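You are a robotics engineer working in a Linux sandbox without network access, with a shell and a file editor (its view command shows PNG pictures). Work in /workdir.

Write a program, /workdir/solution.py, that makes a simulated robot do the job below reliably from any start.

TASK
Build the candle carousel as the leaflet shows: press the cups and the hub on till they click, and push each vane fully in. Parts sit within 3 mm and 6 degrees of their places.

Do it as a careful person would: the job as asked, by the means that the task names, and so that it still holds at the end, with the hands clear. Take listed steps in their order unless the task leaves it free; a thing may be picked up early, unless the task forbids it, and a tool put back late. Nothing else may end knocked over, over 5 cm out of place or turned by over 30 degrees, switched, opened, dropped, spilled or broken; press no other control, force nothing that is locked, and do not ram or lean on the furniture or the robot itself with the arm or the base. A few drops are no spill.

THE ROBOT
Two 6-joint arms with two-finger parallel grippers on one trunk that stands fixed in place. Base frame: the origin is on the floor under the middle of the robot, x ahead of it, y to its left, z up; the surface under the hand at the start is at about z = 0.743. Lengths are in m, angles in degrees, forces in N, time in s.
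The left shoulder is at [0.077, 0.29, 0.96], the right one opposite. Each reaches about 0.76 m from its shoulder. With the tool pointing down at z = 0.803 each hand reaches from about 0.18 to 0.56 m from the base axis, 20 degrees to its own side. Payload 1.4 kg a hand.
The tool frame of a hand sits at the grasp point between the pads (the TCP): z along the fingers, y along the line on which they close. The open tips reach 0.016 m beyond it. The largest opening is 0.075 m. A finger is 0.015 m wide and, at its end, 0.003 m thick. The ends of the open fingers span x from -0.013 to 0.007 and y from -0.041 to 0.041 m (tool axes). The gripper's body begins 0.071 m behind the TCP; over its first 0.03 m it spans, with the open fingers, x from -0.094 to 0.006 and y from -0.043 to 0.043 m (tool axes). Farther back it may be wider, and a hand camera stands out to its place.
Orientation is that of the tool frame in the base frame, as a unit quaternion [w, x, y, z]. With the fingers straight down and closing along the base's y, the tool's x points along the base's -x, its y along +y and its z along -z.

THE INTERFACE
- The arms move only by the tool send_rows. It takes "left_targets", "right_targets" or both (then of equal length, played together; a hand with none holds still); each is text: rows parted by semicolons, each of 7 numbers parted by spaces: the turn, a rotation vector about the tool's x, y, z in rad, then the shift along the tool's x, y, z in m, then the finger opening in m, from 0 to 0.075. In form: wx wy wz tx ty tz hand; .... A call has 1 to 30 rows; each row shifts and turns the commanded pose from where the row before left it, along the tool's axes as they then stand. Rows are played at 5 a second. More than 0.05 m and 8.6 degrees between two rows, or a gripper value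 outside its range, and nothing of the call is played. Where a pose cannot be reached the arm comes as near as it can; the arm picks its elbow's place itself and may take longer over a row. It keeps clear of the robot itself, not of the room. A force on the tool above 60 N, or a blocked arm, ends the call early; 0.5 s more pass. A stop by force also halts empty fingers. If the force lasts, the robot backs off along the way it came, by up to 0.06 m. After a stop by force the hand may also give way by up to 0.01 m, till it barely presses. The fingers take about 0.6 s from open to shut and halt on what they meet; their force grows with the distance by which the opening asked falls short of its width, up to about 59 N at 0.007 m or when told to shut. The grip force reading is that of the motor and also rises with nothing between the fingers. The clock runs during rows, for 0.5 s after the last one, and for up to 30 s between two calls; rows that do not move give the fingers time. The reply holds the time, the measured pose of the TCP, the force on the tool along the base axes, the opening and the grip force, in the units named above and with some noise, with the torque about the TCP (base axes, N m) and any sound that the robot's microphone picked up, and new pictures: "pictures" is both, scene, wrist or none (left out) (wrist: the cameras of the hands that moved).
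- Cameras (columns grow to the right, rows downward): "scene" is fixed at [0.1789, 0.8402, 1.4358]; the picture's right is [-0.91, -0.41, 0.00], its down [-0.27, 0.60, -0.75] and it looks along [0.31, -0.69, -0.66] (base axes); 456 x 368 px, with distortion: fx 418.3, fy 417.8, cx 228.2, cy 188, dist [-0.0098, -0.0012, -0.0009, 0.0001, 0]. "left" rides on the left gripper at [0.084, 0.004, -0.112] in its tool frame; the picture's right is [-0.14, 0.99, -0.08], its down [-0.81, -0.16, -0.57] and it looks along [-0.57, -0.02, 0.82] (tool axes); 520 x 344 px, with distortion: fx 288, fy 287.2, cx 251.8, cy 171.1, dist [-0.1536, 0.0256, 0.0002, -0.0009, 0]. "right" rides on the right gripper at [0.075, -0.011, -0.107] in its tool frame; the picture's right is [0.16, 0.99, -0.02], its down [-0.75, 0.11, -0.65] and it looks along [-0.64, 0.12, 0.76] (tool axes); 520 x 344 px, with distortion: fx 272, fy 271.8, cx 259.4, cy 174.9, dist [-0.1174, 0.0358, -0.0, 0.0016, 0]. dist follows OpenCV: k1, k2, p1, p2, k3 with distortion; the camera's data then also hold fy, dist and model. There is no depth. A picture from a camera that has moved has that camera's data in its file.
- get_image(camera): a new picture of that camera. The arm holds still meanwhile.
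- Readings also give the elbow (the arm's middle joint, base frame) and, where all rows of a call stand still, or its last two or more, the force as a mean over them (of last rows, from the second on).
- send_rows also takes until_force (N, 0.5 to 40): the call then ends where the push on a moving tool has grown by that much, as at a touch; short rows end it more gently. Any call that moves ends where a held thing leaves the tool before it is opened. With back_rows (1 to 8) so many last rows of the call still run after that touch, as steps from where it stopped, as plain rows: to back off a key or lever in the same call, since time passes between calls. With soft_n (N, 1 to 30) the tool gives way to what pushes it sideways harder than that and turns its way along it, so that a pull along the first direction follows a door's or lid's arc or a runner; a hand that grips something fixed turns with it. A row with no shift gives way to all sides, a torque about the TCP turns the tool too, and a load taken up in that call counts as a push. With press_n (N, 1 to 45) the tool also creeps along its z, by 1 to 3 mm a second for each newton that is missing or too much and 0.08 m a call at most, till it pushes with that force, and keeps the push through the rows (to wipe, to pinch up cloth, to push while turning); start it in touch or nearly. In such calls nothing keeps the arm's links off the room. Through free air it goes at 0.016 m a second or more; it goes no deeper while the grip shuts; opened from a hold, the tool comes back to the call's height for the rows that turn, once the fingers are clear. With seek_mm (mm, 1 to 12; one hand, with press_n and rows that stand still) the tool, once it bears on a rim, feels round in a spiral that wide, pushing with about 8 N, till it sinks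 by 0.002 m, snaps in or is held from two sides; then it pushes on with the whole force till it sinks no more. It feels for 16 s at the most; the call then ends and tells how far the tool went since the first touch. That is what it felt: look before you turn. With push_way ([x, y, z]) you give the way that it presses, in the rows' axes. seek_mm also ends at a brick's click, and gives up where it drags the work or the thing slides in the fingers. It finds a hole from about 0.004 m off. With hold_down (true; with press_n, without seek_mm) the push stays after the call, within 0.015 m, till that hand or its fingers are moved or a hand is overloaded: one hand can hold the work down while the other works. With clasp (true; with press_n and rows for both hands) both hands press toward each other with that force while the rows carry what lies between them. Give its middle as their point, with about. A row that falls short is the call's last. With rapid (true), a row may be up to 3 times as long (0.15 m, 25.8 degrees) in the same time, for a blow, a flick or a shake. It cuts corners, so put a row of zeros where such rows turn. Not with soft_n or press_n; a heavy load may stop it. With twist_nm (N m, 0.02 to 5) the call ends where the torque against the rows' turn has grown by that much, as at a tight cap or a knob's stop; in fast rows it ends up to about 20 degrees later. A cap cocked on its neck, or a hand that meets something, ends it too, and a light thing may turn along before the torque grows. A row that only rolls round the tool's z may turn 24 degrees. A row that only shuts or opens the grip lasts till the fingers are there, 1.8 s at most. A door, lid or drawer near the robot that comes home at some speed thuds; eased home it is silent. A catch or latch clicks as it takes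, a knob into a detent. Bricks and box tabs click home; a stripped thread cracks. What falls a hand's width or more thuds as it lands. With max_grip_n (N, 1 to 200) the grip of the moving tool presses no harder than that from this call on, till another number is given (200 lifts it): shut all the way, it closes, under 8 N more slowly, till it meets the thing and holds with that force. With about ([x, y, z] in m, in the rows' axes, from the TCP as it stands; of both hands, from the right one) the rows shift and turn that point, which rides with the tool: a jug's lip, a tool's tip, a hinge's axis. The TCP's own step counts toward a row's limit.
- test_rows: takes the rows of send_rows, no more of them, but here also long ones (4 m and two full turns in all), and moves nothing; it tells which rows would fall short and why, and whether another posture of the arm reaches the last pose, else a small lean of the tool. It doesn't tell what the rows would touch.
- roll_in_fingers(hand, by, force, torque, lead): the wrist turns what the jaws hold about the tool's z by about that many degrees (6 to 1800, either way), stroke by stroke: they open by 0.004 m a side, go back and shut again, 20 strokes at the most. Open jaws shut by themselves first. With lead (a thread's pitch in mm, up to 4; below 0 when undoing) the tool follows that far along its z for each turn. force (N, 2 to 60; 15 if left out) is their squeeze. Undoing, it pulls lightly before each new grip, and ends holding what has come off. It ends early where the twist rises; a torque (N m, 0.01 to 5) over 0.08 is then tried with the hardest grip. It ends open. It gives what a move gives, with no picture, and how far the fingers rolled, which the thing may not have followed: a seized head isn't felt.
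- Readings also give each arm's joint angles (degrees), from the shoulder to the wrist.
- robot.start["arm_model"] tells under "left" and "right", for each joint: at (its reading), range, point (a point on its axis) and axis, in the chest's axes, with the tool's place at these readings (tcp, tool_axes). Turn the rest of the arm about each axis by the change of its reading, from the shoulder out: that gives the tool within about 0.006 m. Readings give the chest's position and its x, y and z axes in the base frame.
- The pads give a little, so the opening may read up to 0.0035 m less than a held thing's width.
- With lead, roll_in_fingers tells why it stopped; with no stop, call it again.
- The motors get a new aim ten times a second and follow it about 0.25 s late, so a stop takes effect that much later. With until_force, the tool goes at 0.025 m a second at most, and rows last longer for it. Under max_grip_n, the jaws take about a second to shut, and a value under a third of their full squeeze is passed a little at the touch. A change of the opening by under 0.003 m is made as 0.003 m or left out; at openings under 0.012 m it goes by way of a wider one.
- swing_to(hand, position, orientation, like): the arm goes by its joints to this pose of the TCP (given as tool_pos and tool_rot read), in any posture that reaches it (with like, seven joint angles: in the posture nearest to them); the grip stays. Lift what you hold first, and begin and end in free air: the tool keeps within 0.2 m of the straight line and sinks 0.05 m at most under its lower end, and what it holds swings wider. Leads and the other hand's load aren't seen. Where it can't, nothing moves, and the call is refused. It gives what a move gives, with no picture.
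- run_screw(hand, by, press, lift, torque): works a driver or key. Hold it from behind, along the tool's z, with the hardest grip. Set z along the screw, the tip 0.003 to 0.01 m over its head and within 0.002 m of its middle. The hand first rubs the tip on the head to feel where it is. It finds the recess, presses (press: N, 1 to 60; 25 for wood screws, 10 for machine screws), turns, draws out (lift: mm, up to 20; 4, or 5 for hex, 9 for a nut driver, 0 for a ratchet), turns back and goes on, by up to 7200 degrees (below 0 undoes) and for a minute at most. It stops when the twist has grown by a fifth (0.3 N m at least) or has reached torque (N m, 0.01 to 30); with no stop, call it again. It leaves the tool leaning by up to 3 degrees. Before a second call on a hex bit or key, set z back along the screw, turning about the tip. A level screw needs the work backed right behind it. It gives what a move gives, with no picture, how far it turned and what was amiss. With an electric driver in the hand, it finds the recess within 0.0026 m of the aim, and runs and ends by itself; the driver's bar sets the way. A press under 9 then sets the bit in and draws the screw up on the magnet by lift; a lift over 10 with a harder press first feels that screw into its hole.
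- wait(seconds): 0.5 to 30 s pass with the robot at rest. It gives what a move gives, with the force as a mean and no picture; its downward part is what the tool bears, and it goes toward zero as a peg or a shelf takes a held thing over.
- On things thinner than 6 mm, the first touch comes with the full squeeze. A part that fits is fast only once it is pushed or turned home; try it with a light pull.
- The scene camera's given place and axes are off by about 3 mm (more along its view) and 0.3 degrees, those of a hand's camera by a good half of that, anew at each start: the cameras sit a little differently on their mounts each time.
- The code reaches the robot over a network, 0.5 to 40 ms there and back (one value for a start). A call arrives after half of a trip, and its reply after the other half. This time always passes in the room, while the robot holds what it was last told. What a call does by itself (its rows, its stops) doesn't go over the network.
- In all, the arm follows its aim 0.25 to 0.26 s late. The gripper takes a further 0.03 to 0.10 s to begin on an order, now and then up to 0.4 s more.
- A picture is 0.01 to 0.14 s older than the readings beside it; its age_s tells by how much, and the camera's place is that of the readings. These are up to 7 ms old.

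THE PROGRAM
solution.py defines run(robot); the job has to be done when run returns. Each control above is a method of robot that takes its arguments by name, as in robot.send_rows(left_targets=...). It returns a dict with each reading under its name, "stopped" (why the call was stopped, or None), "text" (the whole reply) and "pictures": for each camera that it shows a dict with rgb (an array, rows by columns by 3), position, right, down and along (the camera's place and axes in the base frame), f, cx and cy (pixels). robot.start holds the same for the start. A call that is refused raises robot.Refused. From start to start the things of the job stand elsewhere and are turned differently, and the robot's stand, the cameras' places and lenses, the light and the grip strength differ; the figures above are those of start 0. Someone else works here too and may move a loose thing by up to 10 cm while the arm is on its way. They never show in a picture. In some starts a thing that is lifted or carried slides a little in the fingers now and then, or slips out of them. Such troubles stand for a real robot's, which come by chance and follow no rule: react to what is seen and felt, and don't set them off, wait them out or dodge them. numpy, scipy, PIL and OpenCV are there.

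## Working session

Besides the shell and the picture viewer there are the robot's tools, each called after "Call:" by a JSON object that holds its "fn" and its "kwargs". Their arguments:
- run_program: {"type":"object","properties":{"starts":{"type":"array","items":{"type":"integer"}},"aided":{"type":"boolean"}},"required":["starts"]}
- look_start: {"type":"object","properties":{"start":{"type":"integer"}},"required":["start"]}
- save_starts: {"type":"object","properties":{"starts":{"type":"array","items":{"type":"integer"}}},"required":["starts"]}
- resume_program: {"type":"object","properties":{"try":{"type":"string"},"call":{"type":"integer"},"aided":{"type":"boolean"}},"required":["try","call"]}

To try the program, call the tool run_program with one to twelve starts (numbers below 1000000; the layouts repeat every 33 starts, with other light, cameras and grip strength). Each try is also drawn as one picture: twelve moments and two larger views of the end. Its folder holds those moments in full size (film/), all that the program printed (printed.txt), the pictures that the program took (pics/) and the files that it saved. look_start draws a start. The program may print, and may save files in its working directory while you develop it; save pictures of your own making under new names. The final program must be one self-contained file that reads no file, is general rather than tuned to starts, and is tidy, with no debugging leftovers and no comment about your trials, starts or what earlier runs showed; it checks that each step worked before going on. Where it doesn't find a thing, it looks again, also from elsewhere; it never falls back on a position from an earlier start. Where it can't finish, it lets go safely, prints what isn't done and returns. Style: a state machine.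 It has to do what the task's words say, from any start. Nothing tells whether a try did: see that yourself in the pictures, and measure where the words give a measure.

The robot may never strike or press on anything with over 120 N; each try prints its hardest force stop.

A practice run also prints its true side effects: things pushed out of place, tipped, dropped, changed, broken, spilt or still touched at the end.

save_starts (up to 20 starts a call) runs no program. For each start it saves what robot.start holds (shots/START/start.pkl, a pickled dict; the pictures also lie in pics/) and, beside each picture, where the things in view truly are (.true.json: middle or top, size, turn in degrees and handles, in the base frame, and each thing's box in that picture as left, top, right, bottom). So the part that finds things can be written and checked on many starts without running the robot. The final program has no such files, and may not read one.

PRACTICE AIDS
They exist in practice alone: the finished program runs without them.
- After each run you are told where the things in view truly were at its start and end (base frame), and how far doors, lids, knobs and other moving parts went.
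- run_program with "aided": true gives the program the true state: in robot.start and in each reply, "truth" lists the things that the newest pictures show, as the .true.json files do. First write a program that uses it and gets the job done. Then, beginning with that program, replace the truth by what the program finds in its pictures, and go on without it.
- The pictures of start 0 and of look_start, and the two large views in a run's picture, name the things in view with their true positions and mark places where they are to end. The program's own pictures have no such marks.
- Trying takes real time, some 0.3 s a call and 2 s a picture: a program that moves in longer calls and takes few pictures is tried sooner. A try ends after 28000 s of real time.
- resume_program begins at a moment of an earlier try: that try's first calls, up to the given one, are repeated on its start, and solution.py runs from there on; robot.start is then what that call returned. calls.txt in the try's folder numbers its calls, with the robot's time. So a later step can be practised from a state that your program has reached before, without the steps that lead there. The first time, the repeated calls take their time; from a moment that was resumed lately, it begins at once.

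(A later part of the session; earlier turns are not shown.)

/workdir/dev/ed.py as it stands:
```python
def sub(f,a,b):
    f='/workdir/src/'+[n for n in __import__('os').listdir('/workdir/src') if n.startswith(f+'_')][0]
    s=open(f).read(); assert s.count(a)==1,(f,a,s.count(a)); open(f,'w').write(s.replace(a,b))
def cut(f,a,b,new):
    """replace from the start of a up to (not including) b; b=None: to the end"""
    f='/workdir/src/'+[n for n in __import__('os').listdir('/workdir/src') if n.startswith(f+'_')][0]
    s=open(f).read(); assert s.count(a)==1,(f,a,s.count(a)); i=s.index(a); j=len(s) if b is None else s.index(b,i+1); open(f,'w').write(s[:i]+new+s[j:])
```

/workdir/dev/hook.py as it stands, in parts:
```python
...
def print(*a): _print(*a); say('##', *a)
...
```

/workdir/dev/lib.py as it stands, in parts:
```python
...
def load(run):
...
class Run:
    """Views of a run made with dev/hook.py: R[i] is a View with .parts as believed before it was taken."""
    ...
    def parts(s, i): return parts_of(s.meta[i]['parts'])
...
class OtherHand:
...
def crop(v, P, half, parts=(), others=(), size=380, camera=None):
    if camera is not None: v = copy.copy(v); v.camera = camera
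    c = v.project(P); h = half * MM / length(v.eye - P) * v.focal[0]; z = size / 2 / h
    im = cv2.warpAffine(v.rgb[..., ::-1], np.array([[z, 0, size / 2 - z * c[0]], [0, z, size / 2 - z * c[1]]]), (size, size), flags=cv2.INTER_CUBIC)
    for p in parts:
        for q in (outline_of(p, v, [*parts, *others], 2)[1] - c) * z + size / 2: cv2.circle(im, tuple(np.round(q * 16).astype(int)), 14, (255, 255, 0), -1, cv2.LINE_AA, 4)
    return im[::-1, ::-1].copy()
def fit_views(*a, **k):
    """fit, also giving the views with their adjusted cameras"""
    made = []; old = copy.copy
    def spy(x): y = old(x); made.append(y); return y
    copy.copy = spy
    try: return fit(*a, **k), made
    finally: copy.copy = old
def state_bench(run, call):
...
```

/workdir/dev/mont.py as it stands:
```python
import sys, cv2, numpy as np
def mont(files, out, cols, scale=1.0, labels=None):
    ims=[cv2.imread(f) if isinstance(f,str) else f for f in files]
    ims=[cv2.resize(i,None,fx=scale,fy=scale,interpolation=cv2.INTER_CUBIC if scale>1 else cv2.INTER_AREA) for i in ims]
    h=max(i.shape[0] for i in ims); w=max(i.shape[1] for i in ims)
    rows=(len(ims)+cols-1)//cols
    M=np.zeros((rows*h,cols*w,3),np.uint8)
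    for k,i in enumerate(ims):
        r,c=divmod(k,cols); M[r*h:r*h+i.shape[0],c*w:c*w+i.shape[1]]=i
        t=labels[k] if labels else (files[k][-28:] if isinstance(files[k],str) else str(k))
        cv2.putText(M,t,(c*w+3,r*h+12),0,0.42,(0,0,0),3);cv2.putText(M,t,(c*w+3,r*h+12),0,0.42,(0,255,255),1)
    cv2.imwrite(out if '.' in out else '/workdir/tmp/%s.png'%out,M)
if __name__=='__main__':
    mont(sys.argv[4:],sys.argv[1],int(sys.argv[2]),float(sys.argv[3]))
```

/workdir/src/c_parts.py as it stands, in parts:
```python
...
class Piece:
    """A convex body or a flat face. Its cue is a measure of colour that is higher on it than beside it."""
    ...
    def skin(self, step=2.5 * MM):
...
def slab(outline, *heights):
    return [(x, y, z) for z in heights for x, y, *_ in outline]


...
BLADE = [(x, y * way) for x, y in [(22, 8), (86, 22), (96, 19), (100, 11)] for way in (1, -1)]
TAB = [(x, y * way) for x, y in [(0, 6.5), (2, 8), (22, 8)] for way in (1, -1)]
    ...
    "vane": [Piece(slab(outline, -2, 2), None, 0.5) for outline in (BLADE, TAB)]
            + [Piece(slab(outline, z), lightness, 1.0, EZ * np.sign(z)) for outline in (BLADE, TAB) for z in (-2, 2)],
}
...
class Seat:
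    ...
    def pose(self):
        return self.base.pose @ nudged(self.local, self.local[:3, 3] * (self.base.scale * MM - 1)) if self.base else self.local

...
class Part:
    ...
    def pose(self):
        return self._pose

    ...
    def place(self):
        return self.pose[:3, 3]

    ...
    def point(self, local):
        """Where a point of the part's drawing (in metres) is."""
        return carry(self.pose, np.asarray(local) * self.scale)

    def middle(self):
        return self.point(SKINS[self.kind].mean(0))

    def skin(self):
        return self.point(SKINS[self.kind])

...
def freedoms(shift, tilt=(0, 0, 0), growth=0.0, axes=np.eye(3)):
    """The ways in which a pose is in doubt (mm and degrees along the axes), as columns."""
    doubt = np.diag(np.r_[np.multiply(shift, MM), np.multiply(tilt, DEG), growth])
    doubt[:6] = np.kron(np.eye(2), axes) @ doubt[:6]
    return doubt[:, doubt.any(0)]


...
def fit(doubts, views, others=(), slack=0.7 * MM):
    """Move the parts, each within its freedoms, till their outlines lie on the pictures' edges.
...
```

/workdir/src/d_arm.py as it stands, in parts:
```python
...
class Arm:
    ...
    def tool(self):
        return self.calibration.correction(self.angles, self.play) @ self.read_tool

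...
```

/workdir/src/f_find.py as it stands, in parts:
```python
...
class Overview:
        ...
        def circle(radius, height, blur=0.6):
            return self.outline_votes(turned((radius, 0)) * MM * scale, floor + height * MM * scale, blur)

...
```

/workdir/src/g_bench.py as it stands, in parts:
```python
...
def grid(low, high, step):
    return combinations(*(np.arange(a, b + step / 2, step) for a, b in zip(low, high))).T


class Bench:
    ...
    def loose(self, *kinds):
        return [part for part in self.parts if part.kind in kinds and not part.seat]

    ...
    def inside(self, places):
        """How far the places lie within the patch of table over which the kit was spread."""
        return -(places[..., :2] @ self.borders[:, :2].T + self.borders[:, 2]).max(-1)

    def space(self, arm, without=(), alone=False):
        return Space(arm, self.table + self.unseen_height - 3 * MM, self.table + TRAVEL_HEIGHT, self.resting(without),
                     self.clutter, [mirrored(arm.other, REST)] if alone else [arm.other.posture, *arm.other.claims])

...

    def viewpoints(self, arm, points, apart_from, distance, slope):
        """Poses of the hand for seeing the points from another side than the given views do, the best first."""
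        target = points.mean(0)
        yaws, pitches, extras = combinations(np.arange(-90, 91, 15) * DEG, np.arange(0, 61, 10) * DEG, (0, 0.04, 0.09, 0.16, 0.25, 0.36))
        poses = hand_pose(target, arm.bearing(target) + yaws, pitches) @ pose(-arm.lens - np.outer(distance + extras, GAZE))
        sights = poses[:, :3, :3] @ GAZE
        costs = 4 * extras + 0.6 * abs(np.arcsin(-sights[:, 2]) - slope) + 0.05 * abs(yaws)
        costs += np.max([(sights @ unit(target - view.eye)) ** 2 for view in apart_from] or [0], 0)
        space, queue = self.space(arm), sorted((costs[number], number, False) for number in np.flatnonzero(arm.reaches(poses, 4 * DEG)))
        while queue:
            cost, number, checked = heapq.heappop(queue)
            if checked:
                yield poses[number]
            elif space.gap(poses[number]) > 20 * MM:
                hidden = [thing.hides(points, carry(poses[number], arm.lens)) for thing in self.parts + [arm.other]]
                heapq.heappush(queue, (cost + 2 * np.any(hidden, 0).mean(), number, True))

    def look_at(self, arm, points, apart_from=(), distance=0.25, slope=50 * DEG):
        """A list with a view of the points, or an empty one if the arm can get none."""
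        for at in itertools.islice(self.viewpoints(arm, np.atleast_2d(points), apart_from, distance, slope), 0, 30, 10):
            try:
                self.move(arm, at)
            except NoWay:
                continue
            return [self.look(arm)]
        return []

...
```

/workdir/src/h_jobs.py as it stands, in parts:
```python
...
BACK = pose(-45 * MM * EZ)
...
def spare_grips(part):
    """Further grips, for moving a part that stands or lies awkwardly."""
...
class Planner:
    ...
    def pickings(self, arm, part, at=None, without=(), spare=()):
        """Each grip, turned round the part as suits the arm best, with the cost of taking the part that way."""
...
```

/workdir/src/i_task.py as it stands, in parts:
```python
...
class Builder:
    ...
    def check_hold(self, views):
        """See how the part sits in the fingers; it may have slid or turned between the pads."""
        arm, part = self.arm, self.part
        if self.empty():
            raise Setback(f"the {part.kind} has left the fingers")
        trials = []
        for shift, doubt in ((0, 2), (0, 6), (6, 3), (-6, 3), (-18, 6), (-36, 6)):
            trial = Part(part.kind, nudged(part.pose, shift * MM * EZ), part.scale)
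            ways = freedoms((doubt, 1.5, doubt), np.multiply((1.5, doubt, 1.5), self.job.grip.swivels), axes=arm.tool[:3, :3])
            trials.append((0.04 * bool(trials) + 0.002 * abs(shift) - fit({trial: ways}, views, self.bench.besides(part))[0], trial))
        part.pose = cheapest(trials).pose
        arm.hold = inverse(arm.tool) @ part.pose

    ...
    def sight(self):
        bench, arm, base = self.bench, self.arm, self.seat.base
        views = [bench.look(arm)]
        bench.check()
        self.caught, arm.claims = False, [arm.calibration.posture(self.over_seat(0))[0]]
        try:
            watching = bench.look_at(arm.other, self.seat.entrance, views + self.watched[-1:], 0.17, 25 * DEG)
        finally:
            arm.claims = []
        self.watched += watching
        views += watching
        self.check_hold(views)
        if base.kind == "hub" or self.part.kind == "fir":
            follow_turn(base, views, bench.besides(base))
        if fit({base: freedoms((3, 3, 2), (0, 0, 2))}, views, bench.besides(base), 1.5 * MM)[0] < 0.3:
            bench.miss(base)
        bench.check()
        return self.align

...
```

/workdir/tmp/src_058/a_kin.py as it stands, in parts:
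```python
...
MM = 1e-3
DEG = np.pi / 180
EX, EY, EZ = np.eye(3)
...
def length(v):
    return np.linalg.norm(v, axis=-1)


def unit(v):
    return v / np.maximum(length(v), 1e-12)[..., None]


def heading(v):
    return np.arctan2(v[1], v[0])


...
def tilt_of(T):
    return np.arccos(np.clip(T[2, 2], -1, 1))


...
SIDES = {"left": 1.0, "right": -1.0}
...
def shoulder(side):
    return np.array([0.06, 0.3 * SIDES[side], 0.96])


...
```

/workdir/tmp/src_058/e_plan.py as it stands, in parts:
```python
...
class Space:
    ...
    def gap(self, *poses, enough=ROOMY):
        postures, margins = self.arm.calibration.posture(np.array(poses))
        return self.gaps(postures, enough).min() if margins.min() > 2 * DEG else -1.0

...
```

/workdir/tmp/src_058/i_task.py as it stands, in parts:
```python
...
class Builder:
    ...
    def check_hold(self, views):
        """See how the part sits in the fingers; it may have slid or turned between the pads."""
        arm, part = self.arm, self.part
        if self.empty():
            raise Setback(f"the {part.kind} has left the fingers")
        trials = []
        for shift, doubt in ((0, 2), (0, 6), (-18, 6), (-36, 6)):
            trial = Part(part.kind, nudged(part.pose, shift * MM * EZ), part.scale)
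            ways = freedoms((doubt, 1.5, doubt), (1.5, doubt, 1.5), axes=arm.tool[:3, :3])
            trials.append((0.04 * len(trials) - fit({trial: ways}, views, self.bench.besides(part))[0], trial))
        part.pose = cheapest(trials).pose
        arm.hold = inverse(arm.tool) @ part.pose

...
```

```bash
cd /workdir/dev && cat > _e.py <<'EOF'
from ed import *
sub('c','''[Piece(slab(outline, z), lightness, 1.0, EZ * np.sign(z)) for outline in (BLADE, TAB) for z in (-2, 2)]''','''[Piece(slab(outline, 2 * up), cue, 1.0, up * EZ) for outline in (BLADE, TAB) for up, cue in ((1, lightness), (-1, darkness))]''')
sub('i','''((0, 2), (0, 6), (6, 3), (-6, 3), (-18, 6), (-36, 6))''','''((0, 2), (0, 6), (-18, 6), (-36, 6))''')
sub('i','0.04 * bool(trials) + 0.002 * abs(shift) - fit(','0.04 * len(trials) - fit(')
EOF
python3 _e.py; cd ../runs; for r in 054_start112 054_start116 054_start117; do echo == $r; grep -B9 -A1 "vane did not go home" $r/dev.txt | grep -v "fit measure" | cut -c1-150; done; grep -c "rub rel" 05[48]*/dev.txt
```

```text
== 054_start112
    seen rel [23.4  0.9 -0.6] [-0.1  0.3 -0.6]
  align t1166 c921 rel [22.3 -0.2 -0.4] [ 0.1  0.1 -0. ]
    seen rel [21.4 -0.5 -2.3] [-0.  -1.4 -0.1]
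    rub rel [21.4 -0.5 -2.3] [-0.  -1.4 -0.1] rel [18.8 -1.  -1.4] [-0.2  0.3 -0. ]
    seen rel [21.9 -1.1 -1.9] [-0.2 -2.5 -0.5]
  insert t1178 c932 rel [21.9 -1.1 -1.9] [-0.2 -2.5 -0.5]
## The vane did not go home; trying again.
  back_out t1182 c933 
== 054_start116
    seen rel [24.   0.6 -0. ] [-0.9 -0.   0.1]
  align t1830 c1333 rel [22.5  0.2 -0.4] [-0.  -0.1  0.1]
    seen rel [16.6 -1.2 -1.1] [-0.6  0.3  1.2]
    rub rel [16.6 -1.2 -1.1] [-0.6  0.3  1.2] rel [15.9  0.7  0.2] [-0.1  0.1 -0.2]
    seen rel [15.9 -0.4 -1.1] [1.6 0.8 1.7]
  insert t1842 c1344 rel [15.9 -0.4 -1.1] [1.6 0.8 1.7]
## The vane did not go home; trying again.
  back_out t1846 c1345 
== 054_start117
    seen rel [27.  -0.2  0.4] [-0.4 -0.2  0.3]
  align t1648 c1267 rel [24.  -0.6 -0.6] [-0.2  0.   0.1]
    seen rel [23.2  0.3 -2.4] [ 0.1 -1.2 -0.8]
    rub rel [23.2  0.3 -2.4] [ 0.1 -1.2 -0.8] rel [20.9  0.7 -1.1] [0.1 0.1 0.1]
    seen rel [23.1 -0.2 -4.1] [ 0.1 -3.   0.1]
  insert t1660 c1278 rel [23.1 -0.2 -4.1] [ 0.1 -3.   0.1]
## The vane did not go home; trying again.
  back_out t1664 c1279 
--
    seen rel [25.8  0.3 -0.8] [-0.6  0.  -0.2]
  align t1795 c1387 rel [25.4 -0.1  0.1] [ 0.  -0.1  0. ]
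    seen rel [23.4 -1.3 -1.6] [-0.5 -0.5 -0. ]
    rub rel [23.4 -1.3 -1.6] [-0.5 -0.5 -0. ] rel [21.5 -1.3 -1.1] [-0.4  0.1  0.2]
    seen rel [24.  -0.6 -3. ] [-0.8 -2.2 -0.7]
  insert t1807 c1398 rel [24.  -0.6 -3. ] [-0.8 -2.2 -0.7]
## The vane did not go home; trying again.
  back_out t1810 c1399 
054_start111/dev.txt:8
054_start112/dev.txt:4
054_start113/dev.txt:7
054_start114/dev.txt:7
054_start115/dev.txt:3
054_start116/dev.txt:6
054_start117/dev.txt:8
054_start118/dev.txt:10
058_start119/dev.txt:4
058_start122/dev.txt:0
058_start124/dev.txt:4
058_start125/dev.txt:2
058_start128/dev.txt:3
058_start131/dev.txt:5
058_start137/dev.txt:5
058_start138/dev.txt:4
```

```bash
cd /workdir/dev && cat > _t.py <<'EOF'
from lib import *
ims=[]
for run,ids in (('054_start112',[213,214]),('054_start117',[284,285]),('054_start117',[318,319])):
    R=Run(run); V=[R[i] for i in ids]; P=R.parts(ids[1])
    part=min((p for p in P if p.kind=='vane' and not p.seat),key=lambda p:length(p.middle()-V[0].tool[:3,3])); hub=[p for p in P if p.kind=='hub'][0]
    s,W=fit_views({hub:freedoms((1.5,1.5,1),(0,0,1.5)),part:freedoms([1.5]*3,[1.5]*3)},V,P+[OtherHand(V)],1.5*MM)
    for v in W: ims.append(crop(v,part.point([.005,0,0]),28,[part,hub],P+[OtherHand(V)],400))
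    ims.append(crop(R[ids[1]+2],part.point([.005,0,0]),28,size=400))
mont(ims,'a',3)
EOF
OMP_NUM_THREADS=1 timeout 300 python3 _t.py
```

```text
(no output)
```

View /workdir/tmp/a.png

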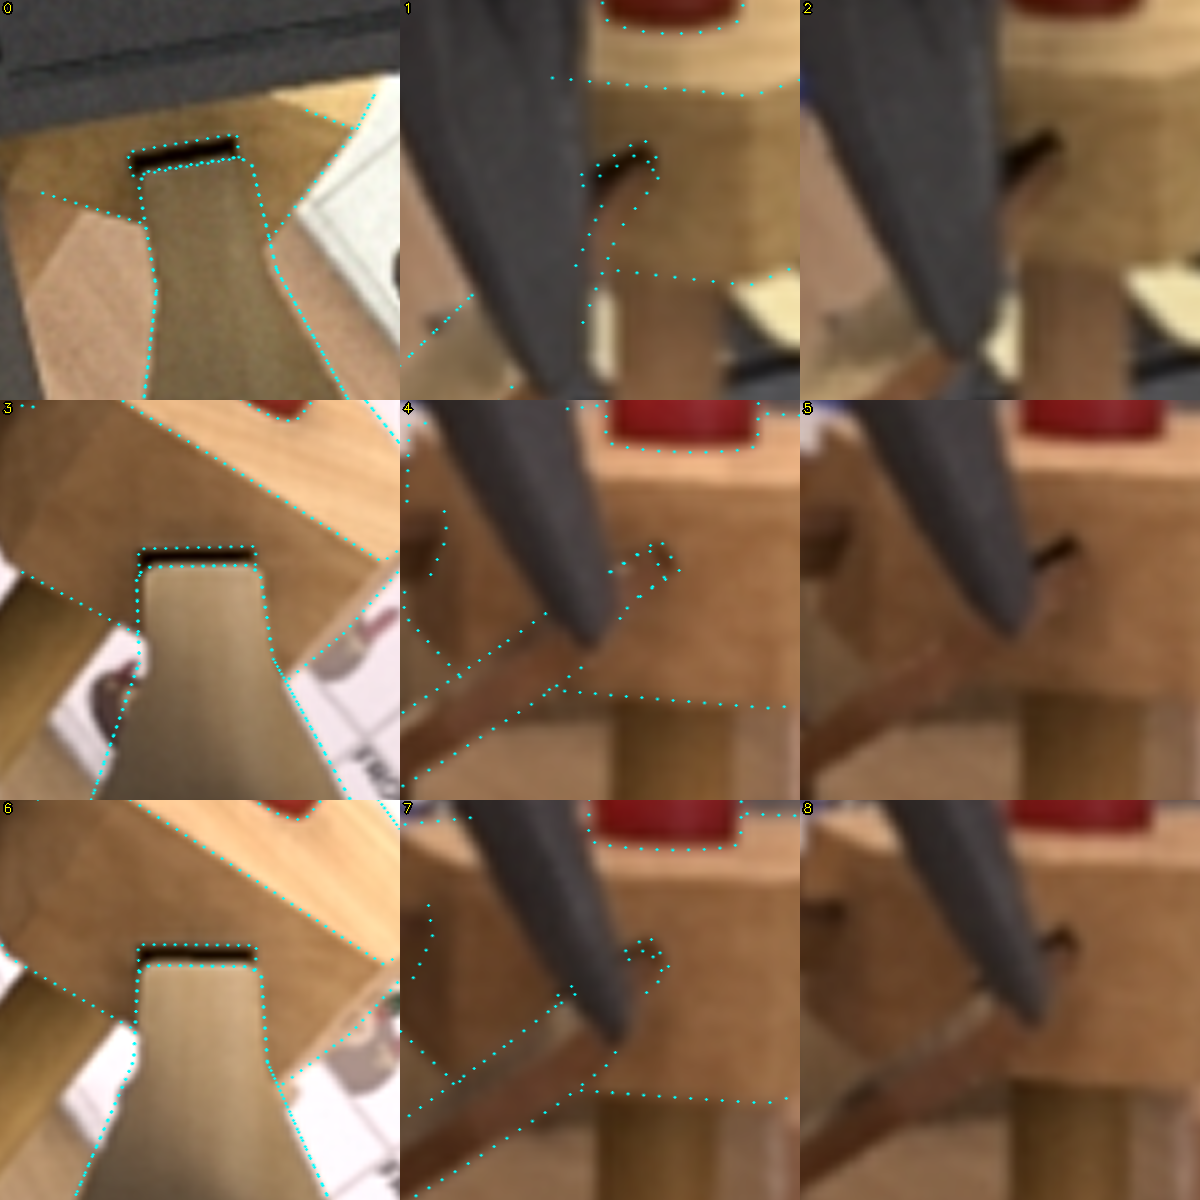

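```bash
cd /workdir/dev && cat > _e.py <<'EOF'
from ed import *
sub('g','def viewpoints(self, arm, points, apart_from, distance, slope):','def viewpoints(self, arm, points, shunned, distance, slope):')
sub('g','for seeing the points from another side than the given views do, the best first','for seeing the points across the shunned directions, the best first')
sub('g','''np.max([(sights @ unit(target - view.eye)) ** 2 for view in apart_from] or [0], 0)''','''np.max([(sights @ way) ** 2 for way in shunned] or [0], 0)''')
sub('g','''apart_from=(), distance=0.25, slope=50 * DEG):
        """A list with a view of the points, or an empty one if the arm can get none."""
        for at in itertools.islice(self.viewpoints(arm, np.atleast_2d(points), apart_from, distance, slope), 0, 30, 10):''','''apart_from=(), distance=0.25, slope=50 * DEG, across=()):
        """A list with a view of the points from another side than the given views, or an empty one if the arm can get none."""
        points = np.atleast_2d(points)
        shunned = [*across, *(unit(points.mean(0) - view.eye) for view in apart_from)]
        for at in itertools.islice(self.viewpoints(arm, points, shunned, distance, slope), 0, 30, 10):''')
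sub('i','views + self.watched[-1:], 0.17, 25 * DEG)','views + self.watched[-1:], 0.17, 25 * DEG, [self.seat.outward])')
EOF
python3 _e.py; cat pf.py pl.py; ls ../runs/058_start119/state_* | tr '\n' ' '; tail -30 ../runs/058_start119/dev.txt | cut -c1-160
```

```text
from pl import *
# planner on fallen parts: state = everything before the kind is fitted, one part of the kind lies somewhere
def built(s,kind):
    B=bench_of(s); P=Planner(B); P.site=P.choose_site(); B.foot.pose=pose([*P.site,B.table])
    for k in FITTINGS:
        if k==kind: break
        for seat,p in zip(B.free_seats(k),B.loose(k)): p.pose=seat.pose; p.seat=seat; seat.part=p
    for seat,p in list(zip(B.free_seats(kind),B.loose(kind)))[1:]: p.pose=seat.pose; p.seat=seat; seat.part=p
    B.parts=[p for p in B.parts if p.seat or p.kind in(kind,'foot') or length((p.place-B.foot.place)[:2])>.14]
    return B,P
rnd=np.random.default_rng(int(sys.argv[1]))
for s in map(int,sys.argv[1:]):
  for kind,tilt in [('cup',0),('cup',60),('cup',112),('cup',180),('candle',90),('fir',105),('hub',0),('hub',90),('vane',0)]:
    for where in ('table','foot'):
        B,P=built(s,kind); p=B.loose(kind)[0]; pts=cKDTree(B.points([p]+([B.foot] if where=='foot' else [])))
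        for _ in range(300):
            at=B.foot.place+ring(rnd.uniform(0,7),rnd.uniform(.15,.25)) if where=='table' else B.foot.place+ring(rnd.uniform(0,7),rnd.uniform(.03,.1),18*MM*B.scale)
            p.pose=pose(at,EZ*rnd.uniform(0,7))@resting_pose(kind,tilt*DEG,B.scale)
            if pts.query(p.skin()[::3])[0].min()>3*MM and B.inside(at)>0: break
        else: continue
        out=[]; t=time.time()
        for n in range(8):
            j=P.next_job(kind)
            if not j: out.append('STUCK'); break
            tag=j.arm.side[0].upper()+j.part.kind[:3]+'%d'%round(pitch(j.part.pose@j.grip.tool))
            if j.manner=='carry':
                c,_,sp=seating(B.space(j.arm,[j.part],True),j.goal,[j.grip]); j.part.pose=j.goal.pose@sp; j.part.shifts+=1
                out.append(tag+('>%d(%d)'%(round(tilt_of(j.part.pose)/DEG),pitch(j.part.pose@j.grip.tool)) if not j.goal.base else ':%.1f'%c))
                if j.goal.base: break
            else:
                if j.manner=='rake': j=j._replace(goal=j.goal[1])
                out.append('[%s %s]'%(tag,j.manner)); j.part.pose=j.goal
        print(s,kind,tilt,where,at[:2],*out,'%ds'%(time.time()-t),flush=True)
from lib import *
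def bench_of(s):
    S = pickle.load(open(f'/workdir/tmp/scene{s}.pkl', 'rb')); B = Bench(FakeRobot(s%33))
    for A in B.arms: A.calibration.adopt(S['cals'][A.side])
    B.parts = [Part(*p) for p in S['parts']]; B.foot = B.parts[0]; B.unseen_height = 0; B.table = B.parts[0].place[2]; B.scale = B.parts[0].scale; B.map_surroundings(S['marks'])
    return B
def pitch(T): return np.arccos(np.clip(-T[2,2],-1,1))/DEG
def play(s,B,P):
    t=time.time(); out=[]
    for n in range(70):
        if not B.undone(): break
        j=P.next_job(next(iter(B.undone())))
        if j is None: out.append('STUCK %s'%[p.place[:2] for p in B.loose(next(iter(B.undone())))]); break
        tag=j.arm.side[0].upper()+j.part.kind[:3]+'%d'%round(pitch(j.grip.tool))
        if j.manner=='carry':
            c,_,sp=seating(B.space(j.arm,[j.part],True),j.goal,[j.grip]); j.part.pose=j.goal.pose@sp; j.part.shifts+=1
            if j.goal.base: j.part.seat=j.goal; j.goal.part=j.part
            out.append(('' if j.goal.base else '>')+tag+(':%.1f'%c if c>1 else ''))
        else:
            if j.manner=='rake': j=j._replace(goal=j.goal[1])
            D=j.goal@inverse(j.part.pose); out.append('[%s %s%d]'%(tag,'r' if not j.grip.opening else '',round(length(j.goal[:3,3]-j.part.place)*1000+rotvec_of(D)[2]/DEG))); j.part.pose=j.goal
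    print(s,P.site,'n',n,'%ds'%(time.time()-t),' '.join(out),flush=True)
    if not B.undone():
        V=B.all('vane'); o=[]; t=time.time()
        for n in range(4):
            j=P.prod(V)
            if not j: o.append('STUCK'); break
            if j.manner!='prod': o.append('SPIN%d'%round(rotvec_of(j.goal@inverse(j.part.pose))[2]/DEG)); j.part.pose=j.goal; continue
            for e in j.goal: o.append('+'.join('%s%d/%d'%(p.arm.side[0],heading(p.vane.seat.outward)/DEG,pitch(p.start)+.5) for p in e)); [V.remove(p.vane) for p in e]
            if not V: break
        print('   prods %ds'%(time.time()-t),*o)
if __name__=='__main__':
  for s in map(int,sys.argv[1:]): B=bench_of(s); play(s,B,Planner(B))
../runs/058_start119/state_1002.pkl ../runs/058_start119/state_1036.pkl ../runs/058_start119/state_1112.pkl ../runs/058_start119/state_1158.pkl ../runs/058_start119/state_116.pkl ../runs/058_start119/state_1177.pkl ../runs/058_start119/state_1196.pkl ../runs/058_start119/state_1214.pkl ../runs/058_start119/state_1289.pkl ../runs/058_start119/state_1309.pkl ../runs/058_start119/state_1325.pkl ../runs/058_start119/state_139.pkl ../runs/058_start119/state_1397.pkl ../runs/058_start119/state_1416.pkl ../runs/058_start119/state_1439.pkl ../runs/058_start119/state_1459.pkl ../runs/058_start119/state_1608.pkl ../runs/058_start119/state_1625.pkl ../runs/058_start119/state_1785.pkl ../runs/058_start119/state_1811.pkl ../runs/058_start119/state_1842.pkl ../runs/058_start119/state_1911.pkl ../runs/058_start119/state_1933.pkl ../runs/058_start119/state_1950.pkl ../runs/058_start119/state_2009.pkl ../runs/058_start119/state_202.pkl ../runs/058_start119/state_2030.pkl ../runs/058_start119/state_2052.pkl ../runs/058_start119/state_2074.pkl ../runs/058_start119/state_2096.pkl ../runs/058_start119/state_2118.pkl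 ../runs/058_start119/state_2140.pkl ../runs/058_start119/state_2162.pkl ../runs/058_start119/state_2184.pkl ../runs/058_start119/state_2206.pkl ../runs/058_start119/state_2229.pkl ../runs/058_start119/state_2251.pkl ../runs/058_start119/state_271.pkl ../runs/058_start119/state_336.pkl ../runs/058_start119/state_408.pkl ../runs/058_start119/state_457.pkl ../runs/058_start119/state_509.pkl ../runs/058_start119/state_560.pkl ../runs/058_start119/state_613.pkl ../runs/058_start119/state_680.pkl ../runs/058_start119/state_729.pkl ../runs/058_start119/state_777.pkl ../runs/058_start119/state_794.pkl ../runs/058_start119/state_859.pkl ../runs/058_start119/state_88.pkl ../runs/058_start119/state_912.pkl ../runs/058_start119/state_983.pkl ## Setback in 'choose': no way to fit a vane
  recover t2837 c2054 
  search t2872 c2074 parts 20
## Setback in 'choose': no way to fit a vane
  recover t2879 c2076 
  search t2912 c2096 parts 20
## Setback in 'choose': no way to fit a vane
  recover t2918 c2098 
  search t2954 c2118 parts 20
## Setback in 'choose': no way to fit a vane
  recover t2960 c2120 
  search t2994 c2140 parts 20
## Setback in 'choose': no way to fit a vane
  recover t3001 c2142 
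  search t3033 c2162 parts 20
## Setback in 'choose': no way to fit a vane
  recover t3040 c2164 
  search t3072 c2184 parts 20
## Setback in 'choose': no way to fit a vane
  recover t3079 c2186 
  search t3111 c2206 parts 20
## Setback in 'choose': no way to fit a vane
  recover t3118 c2208 
  search t3154 c2229 parts 20
## Setback in 'choose': no way to fit a vane
  recover t3161 c2231 
  search t3193 c2251 parts 20
choose t3193 c2251 
  finish t3201 c2252 
## Not done: 1 x vane not fitted.
```

```bash
cd /workdir/dev && cat > _t.py <<'EOF'
from lib import *
def top(B,out='a',S=900):
    im=np.full((int(.75*S),int(1.4*S),3),255,np.uint8); px=lambda p:np.c_[(.7-p[:,1])*S,(.85-p[:,0])*S].astype(int)
    for q in px(B.clutter): cv2.circle(im,tuple(q),1,(150,150,150),-1)
    for p in sorted(B.parts,key=lambda p:p.place[2]):
        for q in px(p.skin()[::3]): cv2.circle(im,tuple(q),1,(0,0,255) if not p.seat and p.kind!='foot' else {'foot':(60,60,90),'candle':(0,0,150),'fir':(0,130,0)}.get(p.kind,(60,170,220)),-1)
    for s in SIDES:
        for r in (.525,.6): cv2.circle(im,tuple(px(shoulder(s)[None])[0]),int(r*S),(255,0,0))
    g=grid((.1,-.7),(.85,.7),.004)
    for q in px(g[abs(B.inside(g))<.002]): cv2.circle(im,tuple(q),1,(0,160,0),-1)
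    return im
ims=[]
for run,c in (('058_start119',2052),('054_start114',max(int(p.split('_')[-1][:-4]) for p in glob.glob('/workdir/runs/054_start114/state_*')))):
  B,P=state_bench(run,c); ims.append(top(B,S=600))
  for v in B.loose('vane'):
    print(v.place,tilt_of(v.pose)/DEG,heading(v.pose[:3,0])/DEG,B.table,B.foot.place)
    for arm in B.arms:
        G=P.pickings(arm,v,spare=spare_grips(v)); sp=B.space(arm,[v],True)
        print(arm.side,[round(g.cost,1) for g in G],[round(sp.load(g.opening).gap(v.pose@g.tool,v.pose@g.tool@BACK)*1000) for g in G])
mont(ims,'a',1)
EOF
OMP_NUM_THREADS=1 timeout 300 python3 _t.py; sed -n '/^def top/,/return im/p' _t.py >> lib.py
```

```text
[ 0.38 -0.29  0.74] 0.0 132.50999428369428 0.7387560707878518 [ 0.42 -0.13  0.74]
left [99.0, 99.0, 99.0, 99.0, 99.0, 99.0, 99.0, 99.0, 99.0, 99.0, 99.0, 99.0, 99.0, 99.0] [-1000, -1000, -1000, -1000, -1000, -1000, -6, -1000, -1000, -1000, -1000, -1000, -1000, -1000]
right [99.0, 99.0, 99.0, 99.0, 99.0, 99.0, 99.0, 99.0, 99.0, 99.0, 99.0, 99.0, 99.0, 99.0] [-5, -4, -4, -24, -34, -34, -38, -35, -32, -25, -38, -1000, -1000, -1000]
[0.73 0.01 0.75] 23.50092306620415 62.60468242208036 0.7453881760916409 [ 0.4  -0.12  0.74]
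left [99.0, 99.0, 99.0, 99.0, 99.0, 99.0, 99.0, 99.0, 99.0, 99.0, 99.0, 99.0, 99.0, 99.0] [-1000, -1000, -1000, -1000, -1000, -1000, -1000, -1000, -1000, -1000, -1000, -1000, -1000, -1000]
right [99.0, 99.0, 99.0, 99.0, 99.0, 99.0, 99.0, 99.0, 99.0, 99.0, 99.0, 99.0, 99.0, 99.0] [-1000, -1000, -1000, -1000, -1000, -1000, -1000, -1000, -1000, -1000, -1000, -1000, -1000, -1000]
[ 0.38 -0.31  0.75] 0.0 128.62500181797347 0.7453881760916409 [ 0.4  -0.12  0.74]
left [99.0, 99.0, 99.0, 99.0, 99.0, 99.0, 99.0, 99.0, 99.0, 99.0, 99.0, 99.0, 99.0, 99.0] [-1000, -1000, -1000, -1000, -1000, -1000, -28, -1000, -1000, -1000, -1000, -1000, -1000, -1000]
right [99.0, 99.0, 99.0, 99.0, 99.0, 99.0, 99.0, 99.0, 99.0, 99.0, 99.0, 99.0, 99.0, 99.0] [0, -6, -18, -37, -24, -34, -38, -25, -38, -34, -36, -1000, -1000, -1000]
[0.58 0.81 0.79] 13.738969474770514 -107.66456164986697 0.7453881760916409 [ 0.4  -0.12  0.74]
left [99.0, 99.0, 99.0, 99.0, 99.0, 99.0, 99.0, 99.0, 99.0, 99.0, 99.0, 99.0, 99.0, 99.0] [-1000, -1000, -1000, -1000, -1000, -1000, -1000, -1000, -1000, -1000, -1000, -1000, -1000, -1000]
right [99.0, 99.0, 99.0, 99.0, 99.0, 99.0, 99.0, 99.0, 99.0, 99.0, 99.0, 99.0, 99.0, 99.0] [-1000, -1000, -1000, -1000, -1000, -1000, -1000, -1000, -1000, -1000, -1000, -1000, -1000, -1000]
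```

View /workdir/tmp/a.png

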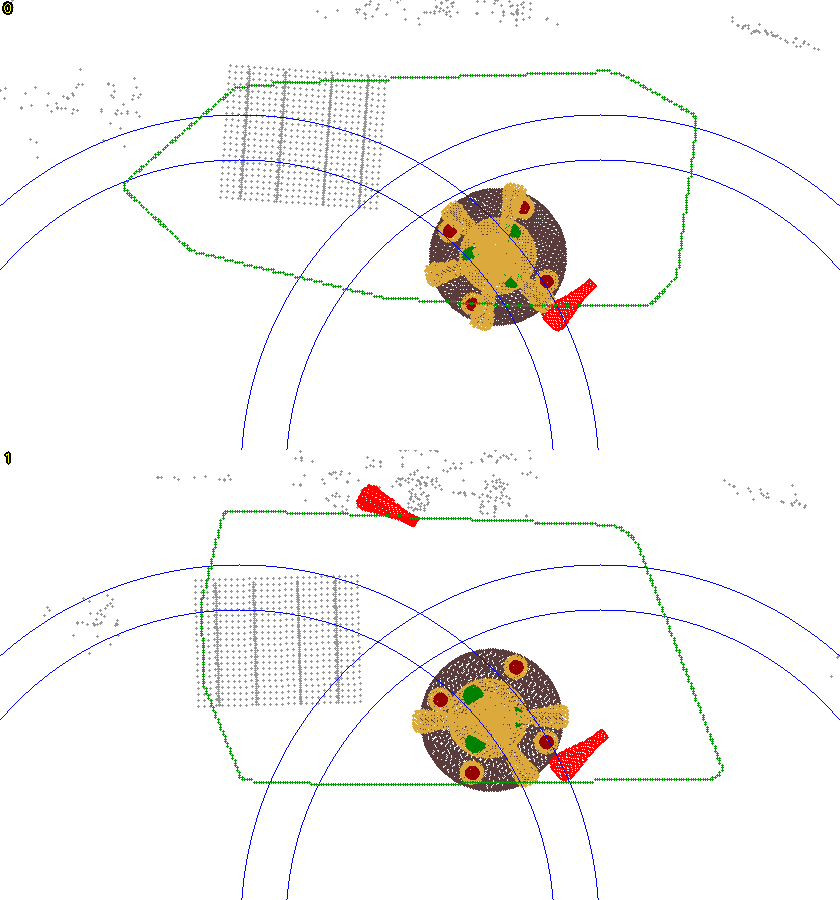

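```bash
cd /workdir/runs && for r in 04[58]_* 05[3489]_*; do awk -v r=$r '/JOB/{j=$0} /Setback/{ if (!seen[$0]++) print r, substr($0,14,75), "|", substr(j,index(j,"JOB")+4,60)}' $r/dev.txt; done | cut -c1-175
```

```text
048_start100  'audit': a candle is not where it was | carry left vane [504.5 315.1 759.1] -> [402.3  18.1 972.3] p
048_start101  'grasp': the fingers did not close on the cup as they should | carry right cup [ 584.2 -276.2  734.8] -> [376.4 -63.7 752.3
048_start101  'press': stopped in row 3 (right hand): the force on the tool passed its l | carry right cup [ 586.9 -276.6  734.2] -> [ 543.9 -113.7  75
048_start101  'sight': a foot is not where it was | carry right cup [ 586.9 -276.6  734.2] -> [ 543.9 -113.7  75
048_start101  'review': a cup is not where it was | carry right cup [ 586.9 -276.6  734.2] -> [ 543.9 -113.7  75
048_start101  'inspect': the hub did not stay in its place | carry right hub [376.3 232.9 737. ] -> [452.4 -84.9 941.5] p
048_start101  'back_out': right hand out of reach, approached as far as the arm can | carry right hub [449.7 -85.  944.2] -> [451.3 -84.7 943.9] p
048_start101  'review': a foot is not where it was | carry right hub [449.7 -85.  944.2] -> [451.3 -84.7 943.9] p
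048_start101  'approach': a hub is not where it was | carry right hub [ 481.6 -313.3  738.2] -> [ 601.7 -151.7  96
048_start101  'choose': no way to fit a hub | carry right hub [ 481.6 -313.3  738.2] -> [ 601.7 -151.7  96
048_start102  'press': stopped in row 10 (right hand): the arm was blocked; the commande | carry right cup [ 266.3 -498.9  747.5] -> [ 522.4 -102.3  76
048_start102  'carry': stopped in row 4 (right hand): the held thing left the tool; the  | carry right hub [333.6 160.3 748.5] -> [467.6 -24.4 970.8] p
048_start102  'audit': a fir is not where it was | carry left vane [512.3 220.8 764.2] -> [450.9 -17.1 988.2] p
048_start102  'choose': no way to fit a fir | carry left vane [512.3 220.8 764.2] -> [450.9 -17.1 988.2] p
048_start102  'approach': a fir is not where it was | carry right fir [503.9 -52.  783.9] -> [ 480.  -250.   749.6
048_start103  'inspect': the hub did not stay in its place | carry left hub [349.7 280.3 748.6] -> [392.4  41.6 974.2] pi
048_start103  'choose': no way to fit a hub | carry left hub [349.7 280.3 748.6] -> [392.4  41.6 974.2] pi
048_start104  'lift': stopped in row 6 (left hand): the held thing left the tool; the co | carry left vane [618.5 509.9 755.9] -> [445.   75.5 953.3] p
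048_start104  'choose': no way to fit a vane | carry left vane [618.5 509.9 755.9] -> [445.   75.5 953.3] p
048_start105  'sight': a foot is not where it was | carry left cup [453.9 269.7 742.6] -> [329.  -88.2 762.1] pi
048_start105  'carry': no place for the cup | carry left cup [453.9 269.7 742.6] -> [329.  -88.2 762.1] pi
048_start106  'press': stopped in row 3 (left hand): the arm was blocked; the commanded  | carry left cup [479.4 479.8 734.2] -> [378.7  34.2 750.7] pi
048_start106  'approach': a cup is not where it was | carry right cup [ 395.6 -183.8  733.5] -> [444.  -68.9 752.6
048_start106  'press': stopped in row 3 (right hand): the arm was blocked; the commanded | carry right cup [ 217.9 -311.6  732.3] -> [278.4 -31.3 751.2
048_start99  'align': left hand out of reach, approached as far as the arm can | carry left vane [432.2 379.7 756.8] -> [439.6  42.8 959.7] p
048_start99  'grasp': the fingers did not close on the vane as they should | carry left vane [ 334.  -192.4  743.9] -> [433.1  45.4 960.7
053_start109  'sight': a candle is not where it was | carry left cup [339.  -32.9 740.4] -> [492.2  -7.8 760.7] pi
053_start109  'review': a cup is not where it was | carry left cup [339.  -32.9 740.4] -> [492.2  -7.8 760.7] pi
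053_start109  'approach': a fir is not where it was | carry left cup [ 387.7 -131.6  741.8] -> [534.1 112.9 761. ]
053_start109  'approach': a candle is not where it was | carry left cup [ 395.  -132.4  741.6] -> [534.1 112.9 761. ]
053_start109  'sight': a fir is not where it was | carry left cup [ 387.6 -131.4  741.2] -> [534.1 112.9 761. ]
053_start109  'sight': a spindle is not where it was | carry left cup [ 387.6 -131.4  741.2] -> [534.1 112.9 761. ]
053_start110  'sight': a foot is not where it was | carry right cup [ 360.9 -222.9  742.3] -> [ 416.5 -163.   76
053_start110  'carry': no place for the cup | carry right cup [ 360.9 -222.9  742.3] -> [ 416.5 -163.   76
054_start111  'review': a vane is not where it was | rake left vane [673.2 247.6 754.5] -> [553.9 248.3 754.5] pi
054_start111  'choose': no way to fit a vane | carry left vane [426.2 103.8 739.8] -> [477.3 -79.6 966.4] p
054_start112  'approach': a foot is not where it was | slide left foot [498.5  41.4 752.4] -> [420.    0.  752.4] t
054_start112  'align': stopped in row 1 (left hand): the held thing left the tool; the c | carry left fir [720.7 -26.6 753. ] -> [461.9  23.8 782. ] pi
054_start112  'review': a vane is not where it was | rake left vane [693.4 308.7 767.8] -> [575.5 292.4 767.8] pi
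054_start112  'grasp': the fingers closed to 0 mm, which does not suit the vane | carry left vane [553.2 417.8 766.5] -> [414.4  18.2 974.8] p
054_start112  'lift': stopped in row 6 (left hand): the held thing left the tool; the co | carry left vane [558.7 416.8 767.2] -> [411.7  15.1 974.8] p
054_start113  'carry': no place for the fir | carry right fir [760.8 -58.8 752.1] -> [390.  190.  750.2] p
054_start113  'review': a vane is not where it was | rake left vane [653.4 263.9 766.3] -> [524.8 258.6 766.3] pi
054_start114  'carry': a foot is not where it was | carry right cup [ 355.  -195.8  745.7] -> [ 470.  -390.   74
054_start114  'audit': a vane is not where it was | carry left vane [481.6 221.6 760.1] -> [ 388.5 -108.1  985.5
054_start114  'grasp': the fingers closed to 0 mm, which does not suit the vane | carry right vane [ 365.4 -314.5  750. ] -> [ 451.2 -470.8  7
054_start114  'choose': no way to fit a vane | carry right vane [ 365.4 -314.5  750. ] -> [ 451.2 -470.8  7
054_start114  'approach': a vane is not where it was | rake left vane [499.6 134.9 760.9] -> [563.6  52.1 759.3] pi
054_start114  'review': a vane is not where it was | rake left vane [717.4 124.  762.7] -> [662.5 122.4 762.7] pi
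054_start115  'lift': stopped in row 4 (left hand): the held thing left the tool; the co | carry left vane [511.8 355.8 759.3] -> [416.5 -42.1 981.4] p
054_start116  'approach': a vane is not where it was | carry right vane [358.3 217.  746.1] -> [408.8 -62.1 963.9] 
054_start116  'lift': stopped in row 4 (left hand): the held thing left the tool; the co | carry left vane [542.5 376.6 760.9] -> [404.1 -36.7 963.6] p
054_start118  'sign_off': a fir is not where it was | carry right vane [327.4 187.3 744.5] -> [ 409.3 -117.7  961.
054_start118  'carry': no place for the fir | carry left fir [300.2  72.5 762.3] -> [428.7 -65.7 775.6] pi
058_start119  'review': a vane is not where it was | rake left vane [686.  172.2 754.9] -> [557.6 183.9 754.9] pi
058_start119  'audit': a vane is not where it was | twirl right hub [ 421.4 -129.5  953.7] -> [ 421.4 -129.5  95
058_start119  'choose': no way to fit a vane | carry left vane [574.3 316.3 755.1] -> [ 410.  -141.9  969. 
058_start122  'review': a cup is not where it was | carry right cup [ 481.3 -299.9  739.6] -> [ 380.7 -104.   75
058_start124  'approach': a cup is not where it was | carry right cup [358.5 -99.5 742. ] -> [ 460.  -430.   743.3
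058_start124  'press': stopped in row 2 (right hand): the force on the tool passed its l | carry right cup [ 402.5 -292.4  741.8] -> [368.4 -54.9 758. 
058_start124  'grasp': the fingers closed to 0 mm, which does not suit the cup | carry right cup [ 396.6 -283.   742.2] -> [367.1 -55.7 758.5
058_start124  'align': the cup does not show over its seat | carry right cup [ 480.7 -269.9  741.7] -> [ 420.3 -162.2  75
058_start124  'review': a cup is not where it was | carry right cup [ 448.  -422.6  749.2] -> [ 419.1 -160.9  75
058_start124  'press': stopped in row 9 (right hand): the held thing left the tool; the  | carry right cup [ 415.  -285.2  749.1] -> [ 417.3 -160.4  75
058_start125  'approach': a cup is not where it was | carry right cup [ 473.2 -295.2  739.7] -> [401.    2.3 760.7
058_start125  'choose': no way to fit a vane | carry left vane [642.4 450.4 756.3] -> [472.6 -15.8 987.9] p
058_start128  'press': stopped in row 2 (right hand): the force on the tool passed its l | carry right cup [ 336.9 -427.5  734.6] -> [ 459.8 -102.   75
058_start128  'approach': a pose is out of reach | carry right vane [601.2 146.4 751.3] -> [ 495.  -506.   737.
059_start101  'approach': a cup is not where it was | carry right cup [ 440.5 -414.8  734.5] -> [ 441.2 -169.7  75
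059_start105  'sight': left hand out of reach, approached as far as the arm can | carry right cup [ 389.5 -472.8  741.4] -> [ 492.7 -159.1  76
059_start122  'approach': a cup is not where it was | carry right cup [ 361.5 -387.   739.3] -> [ 382.6 -100.6  75
059_start122  'press': stopped in row 6 (left hand): the force on the tool passed its li | carry left cup [340.9 160.5 739.6] -> [452.6  64.2 760.5] pi
059_start122  'sight': left hand out of reach, approached as far as the arm can | carry right cup [ 440.4 -203.9  739.2] -> [501.4 -55.6 759.2
```

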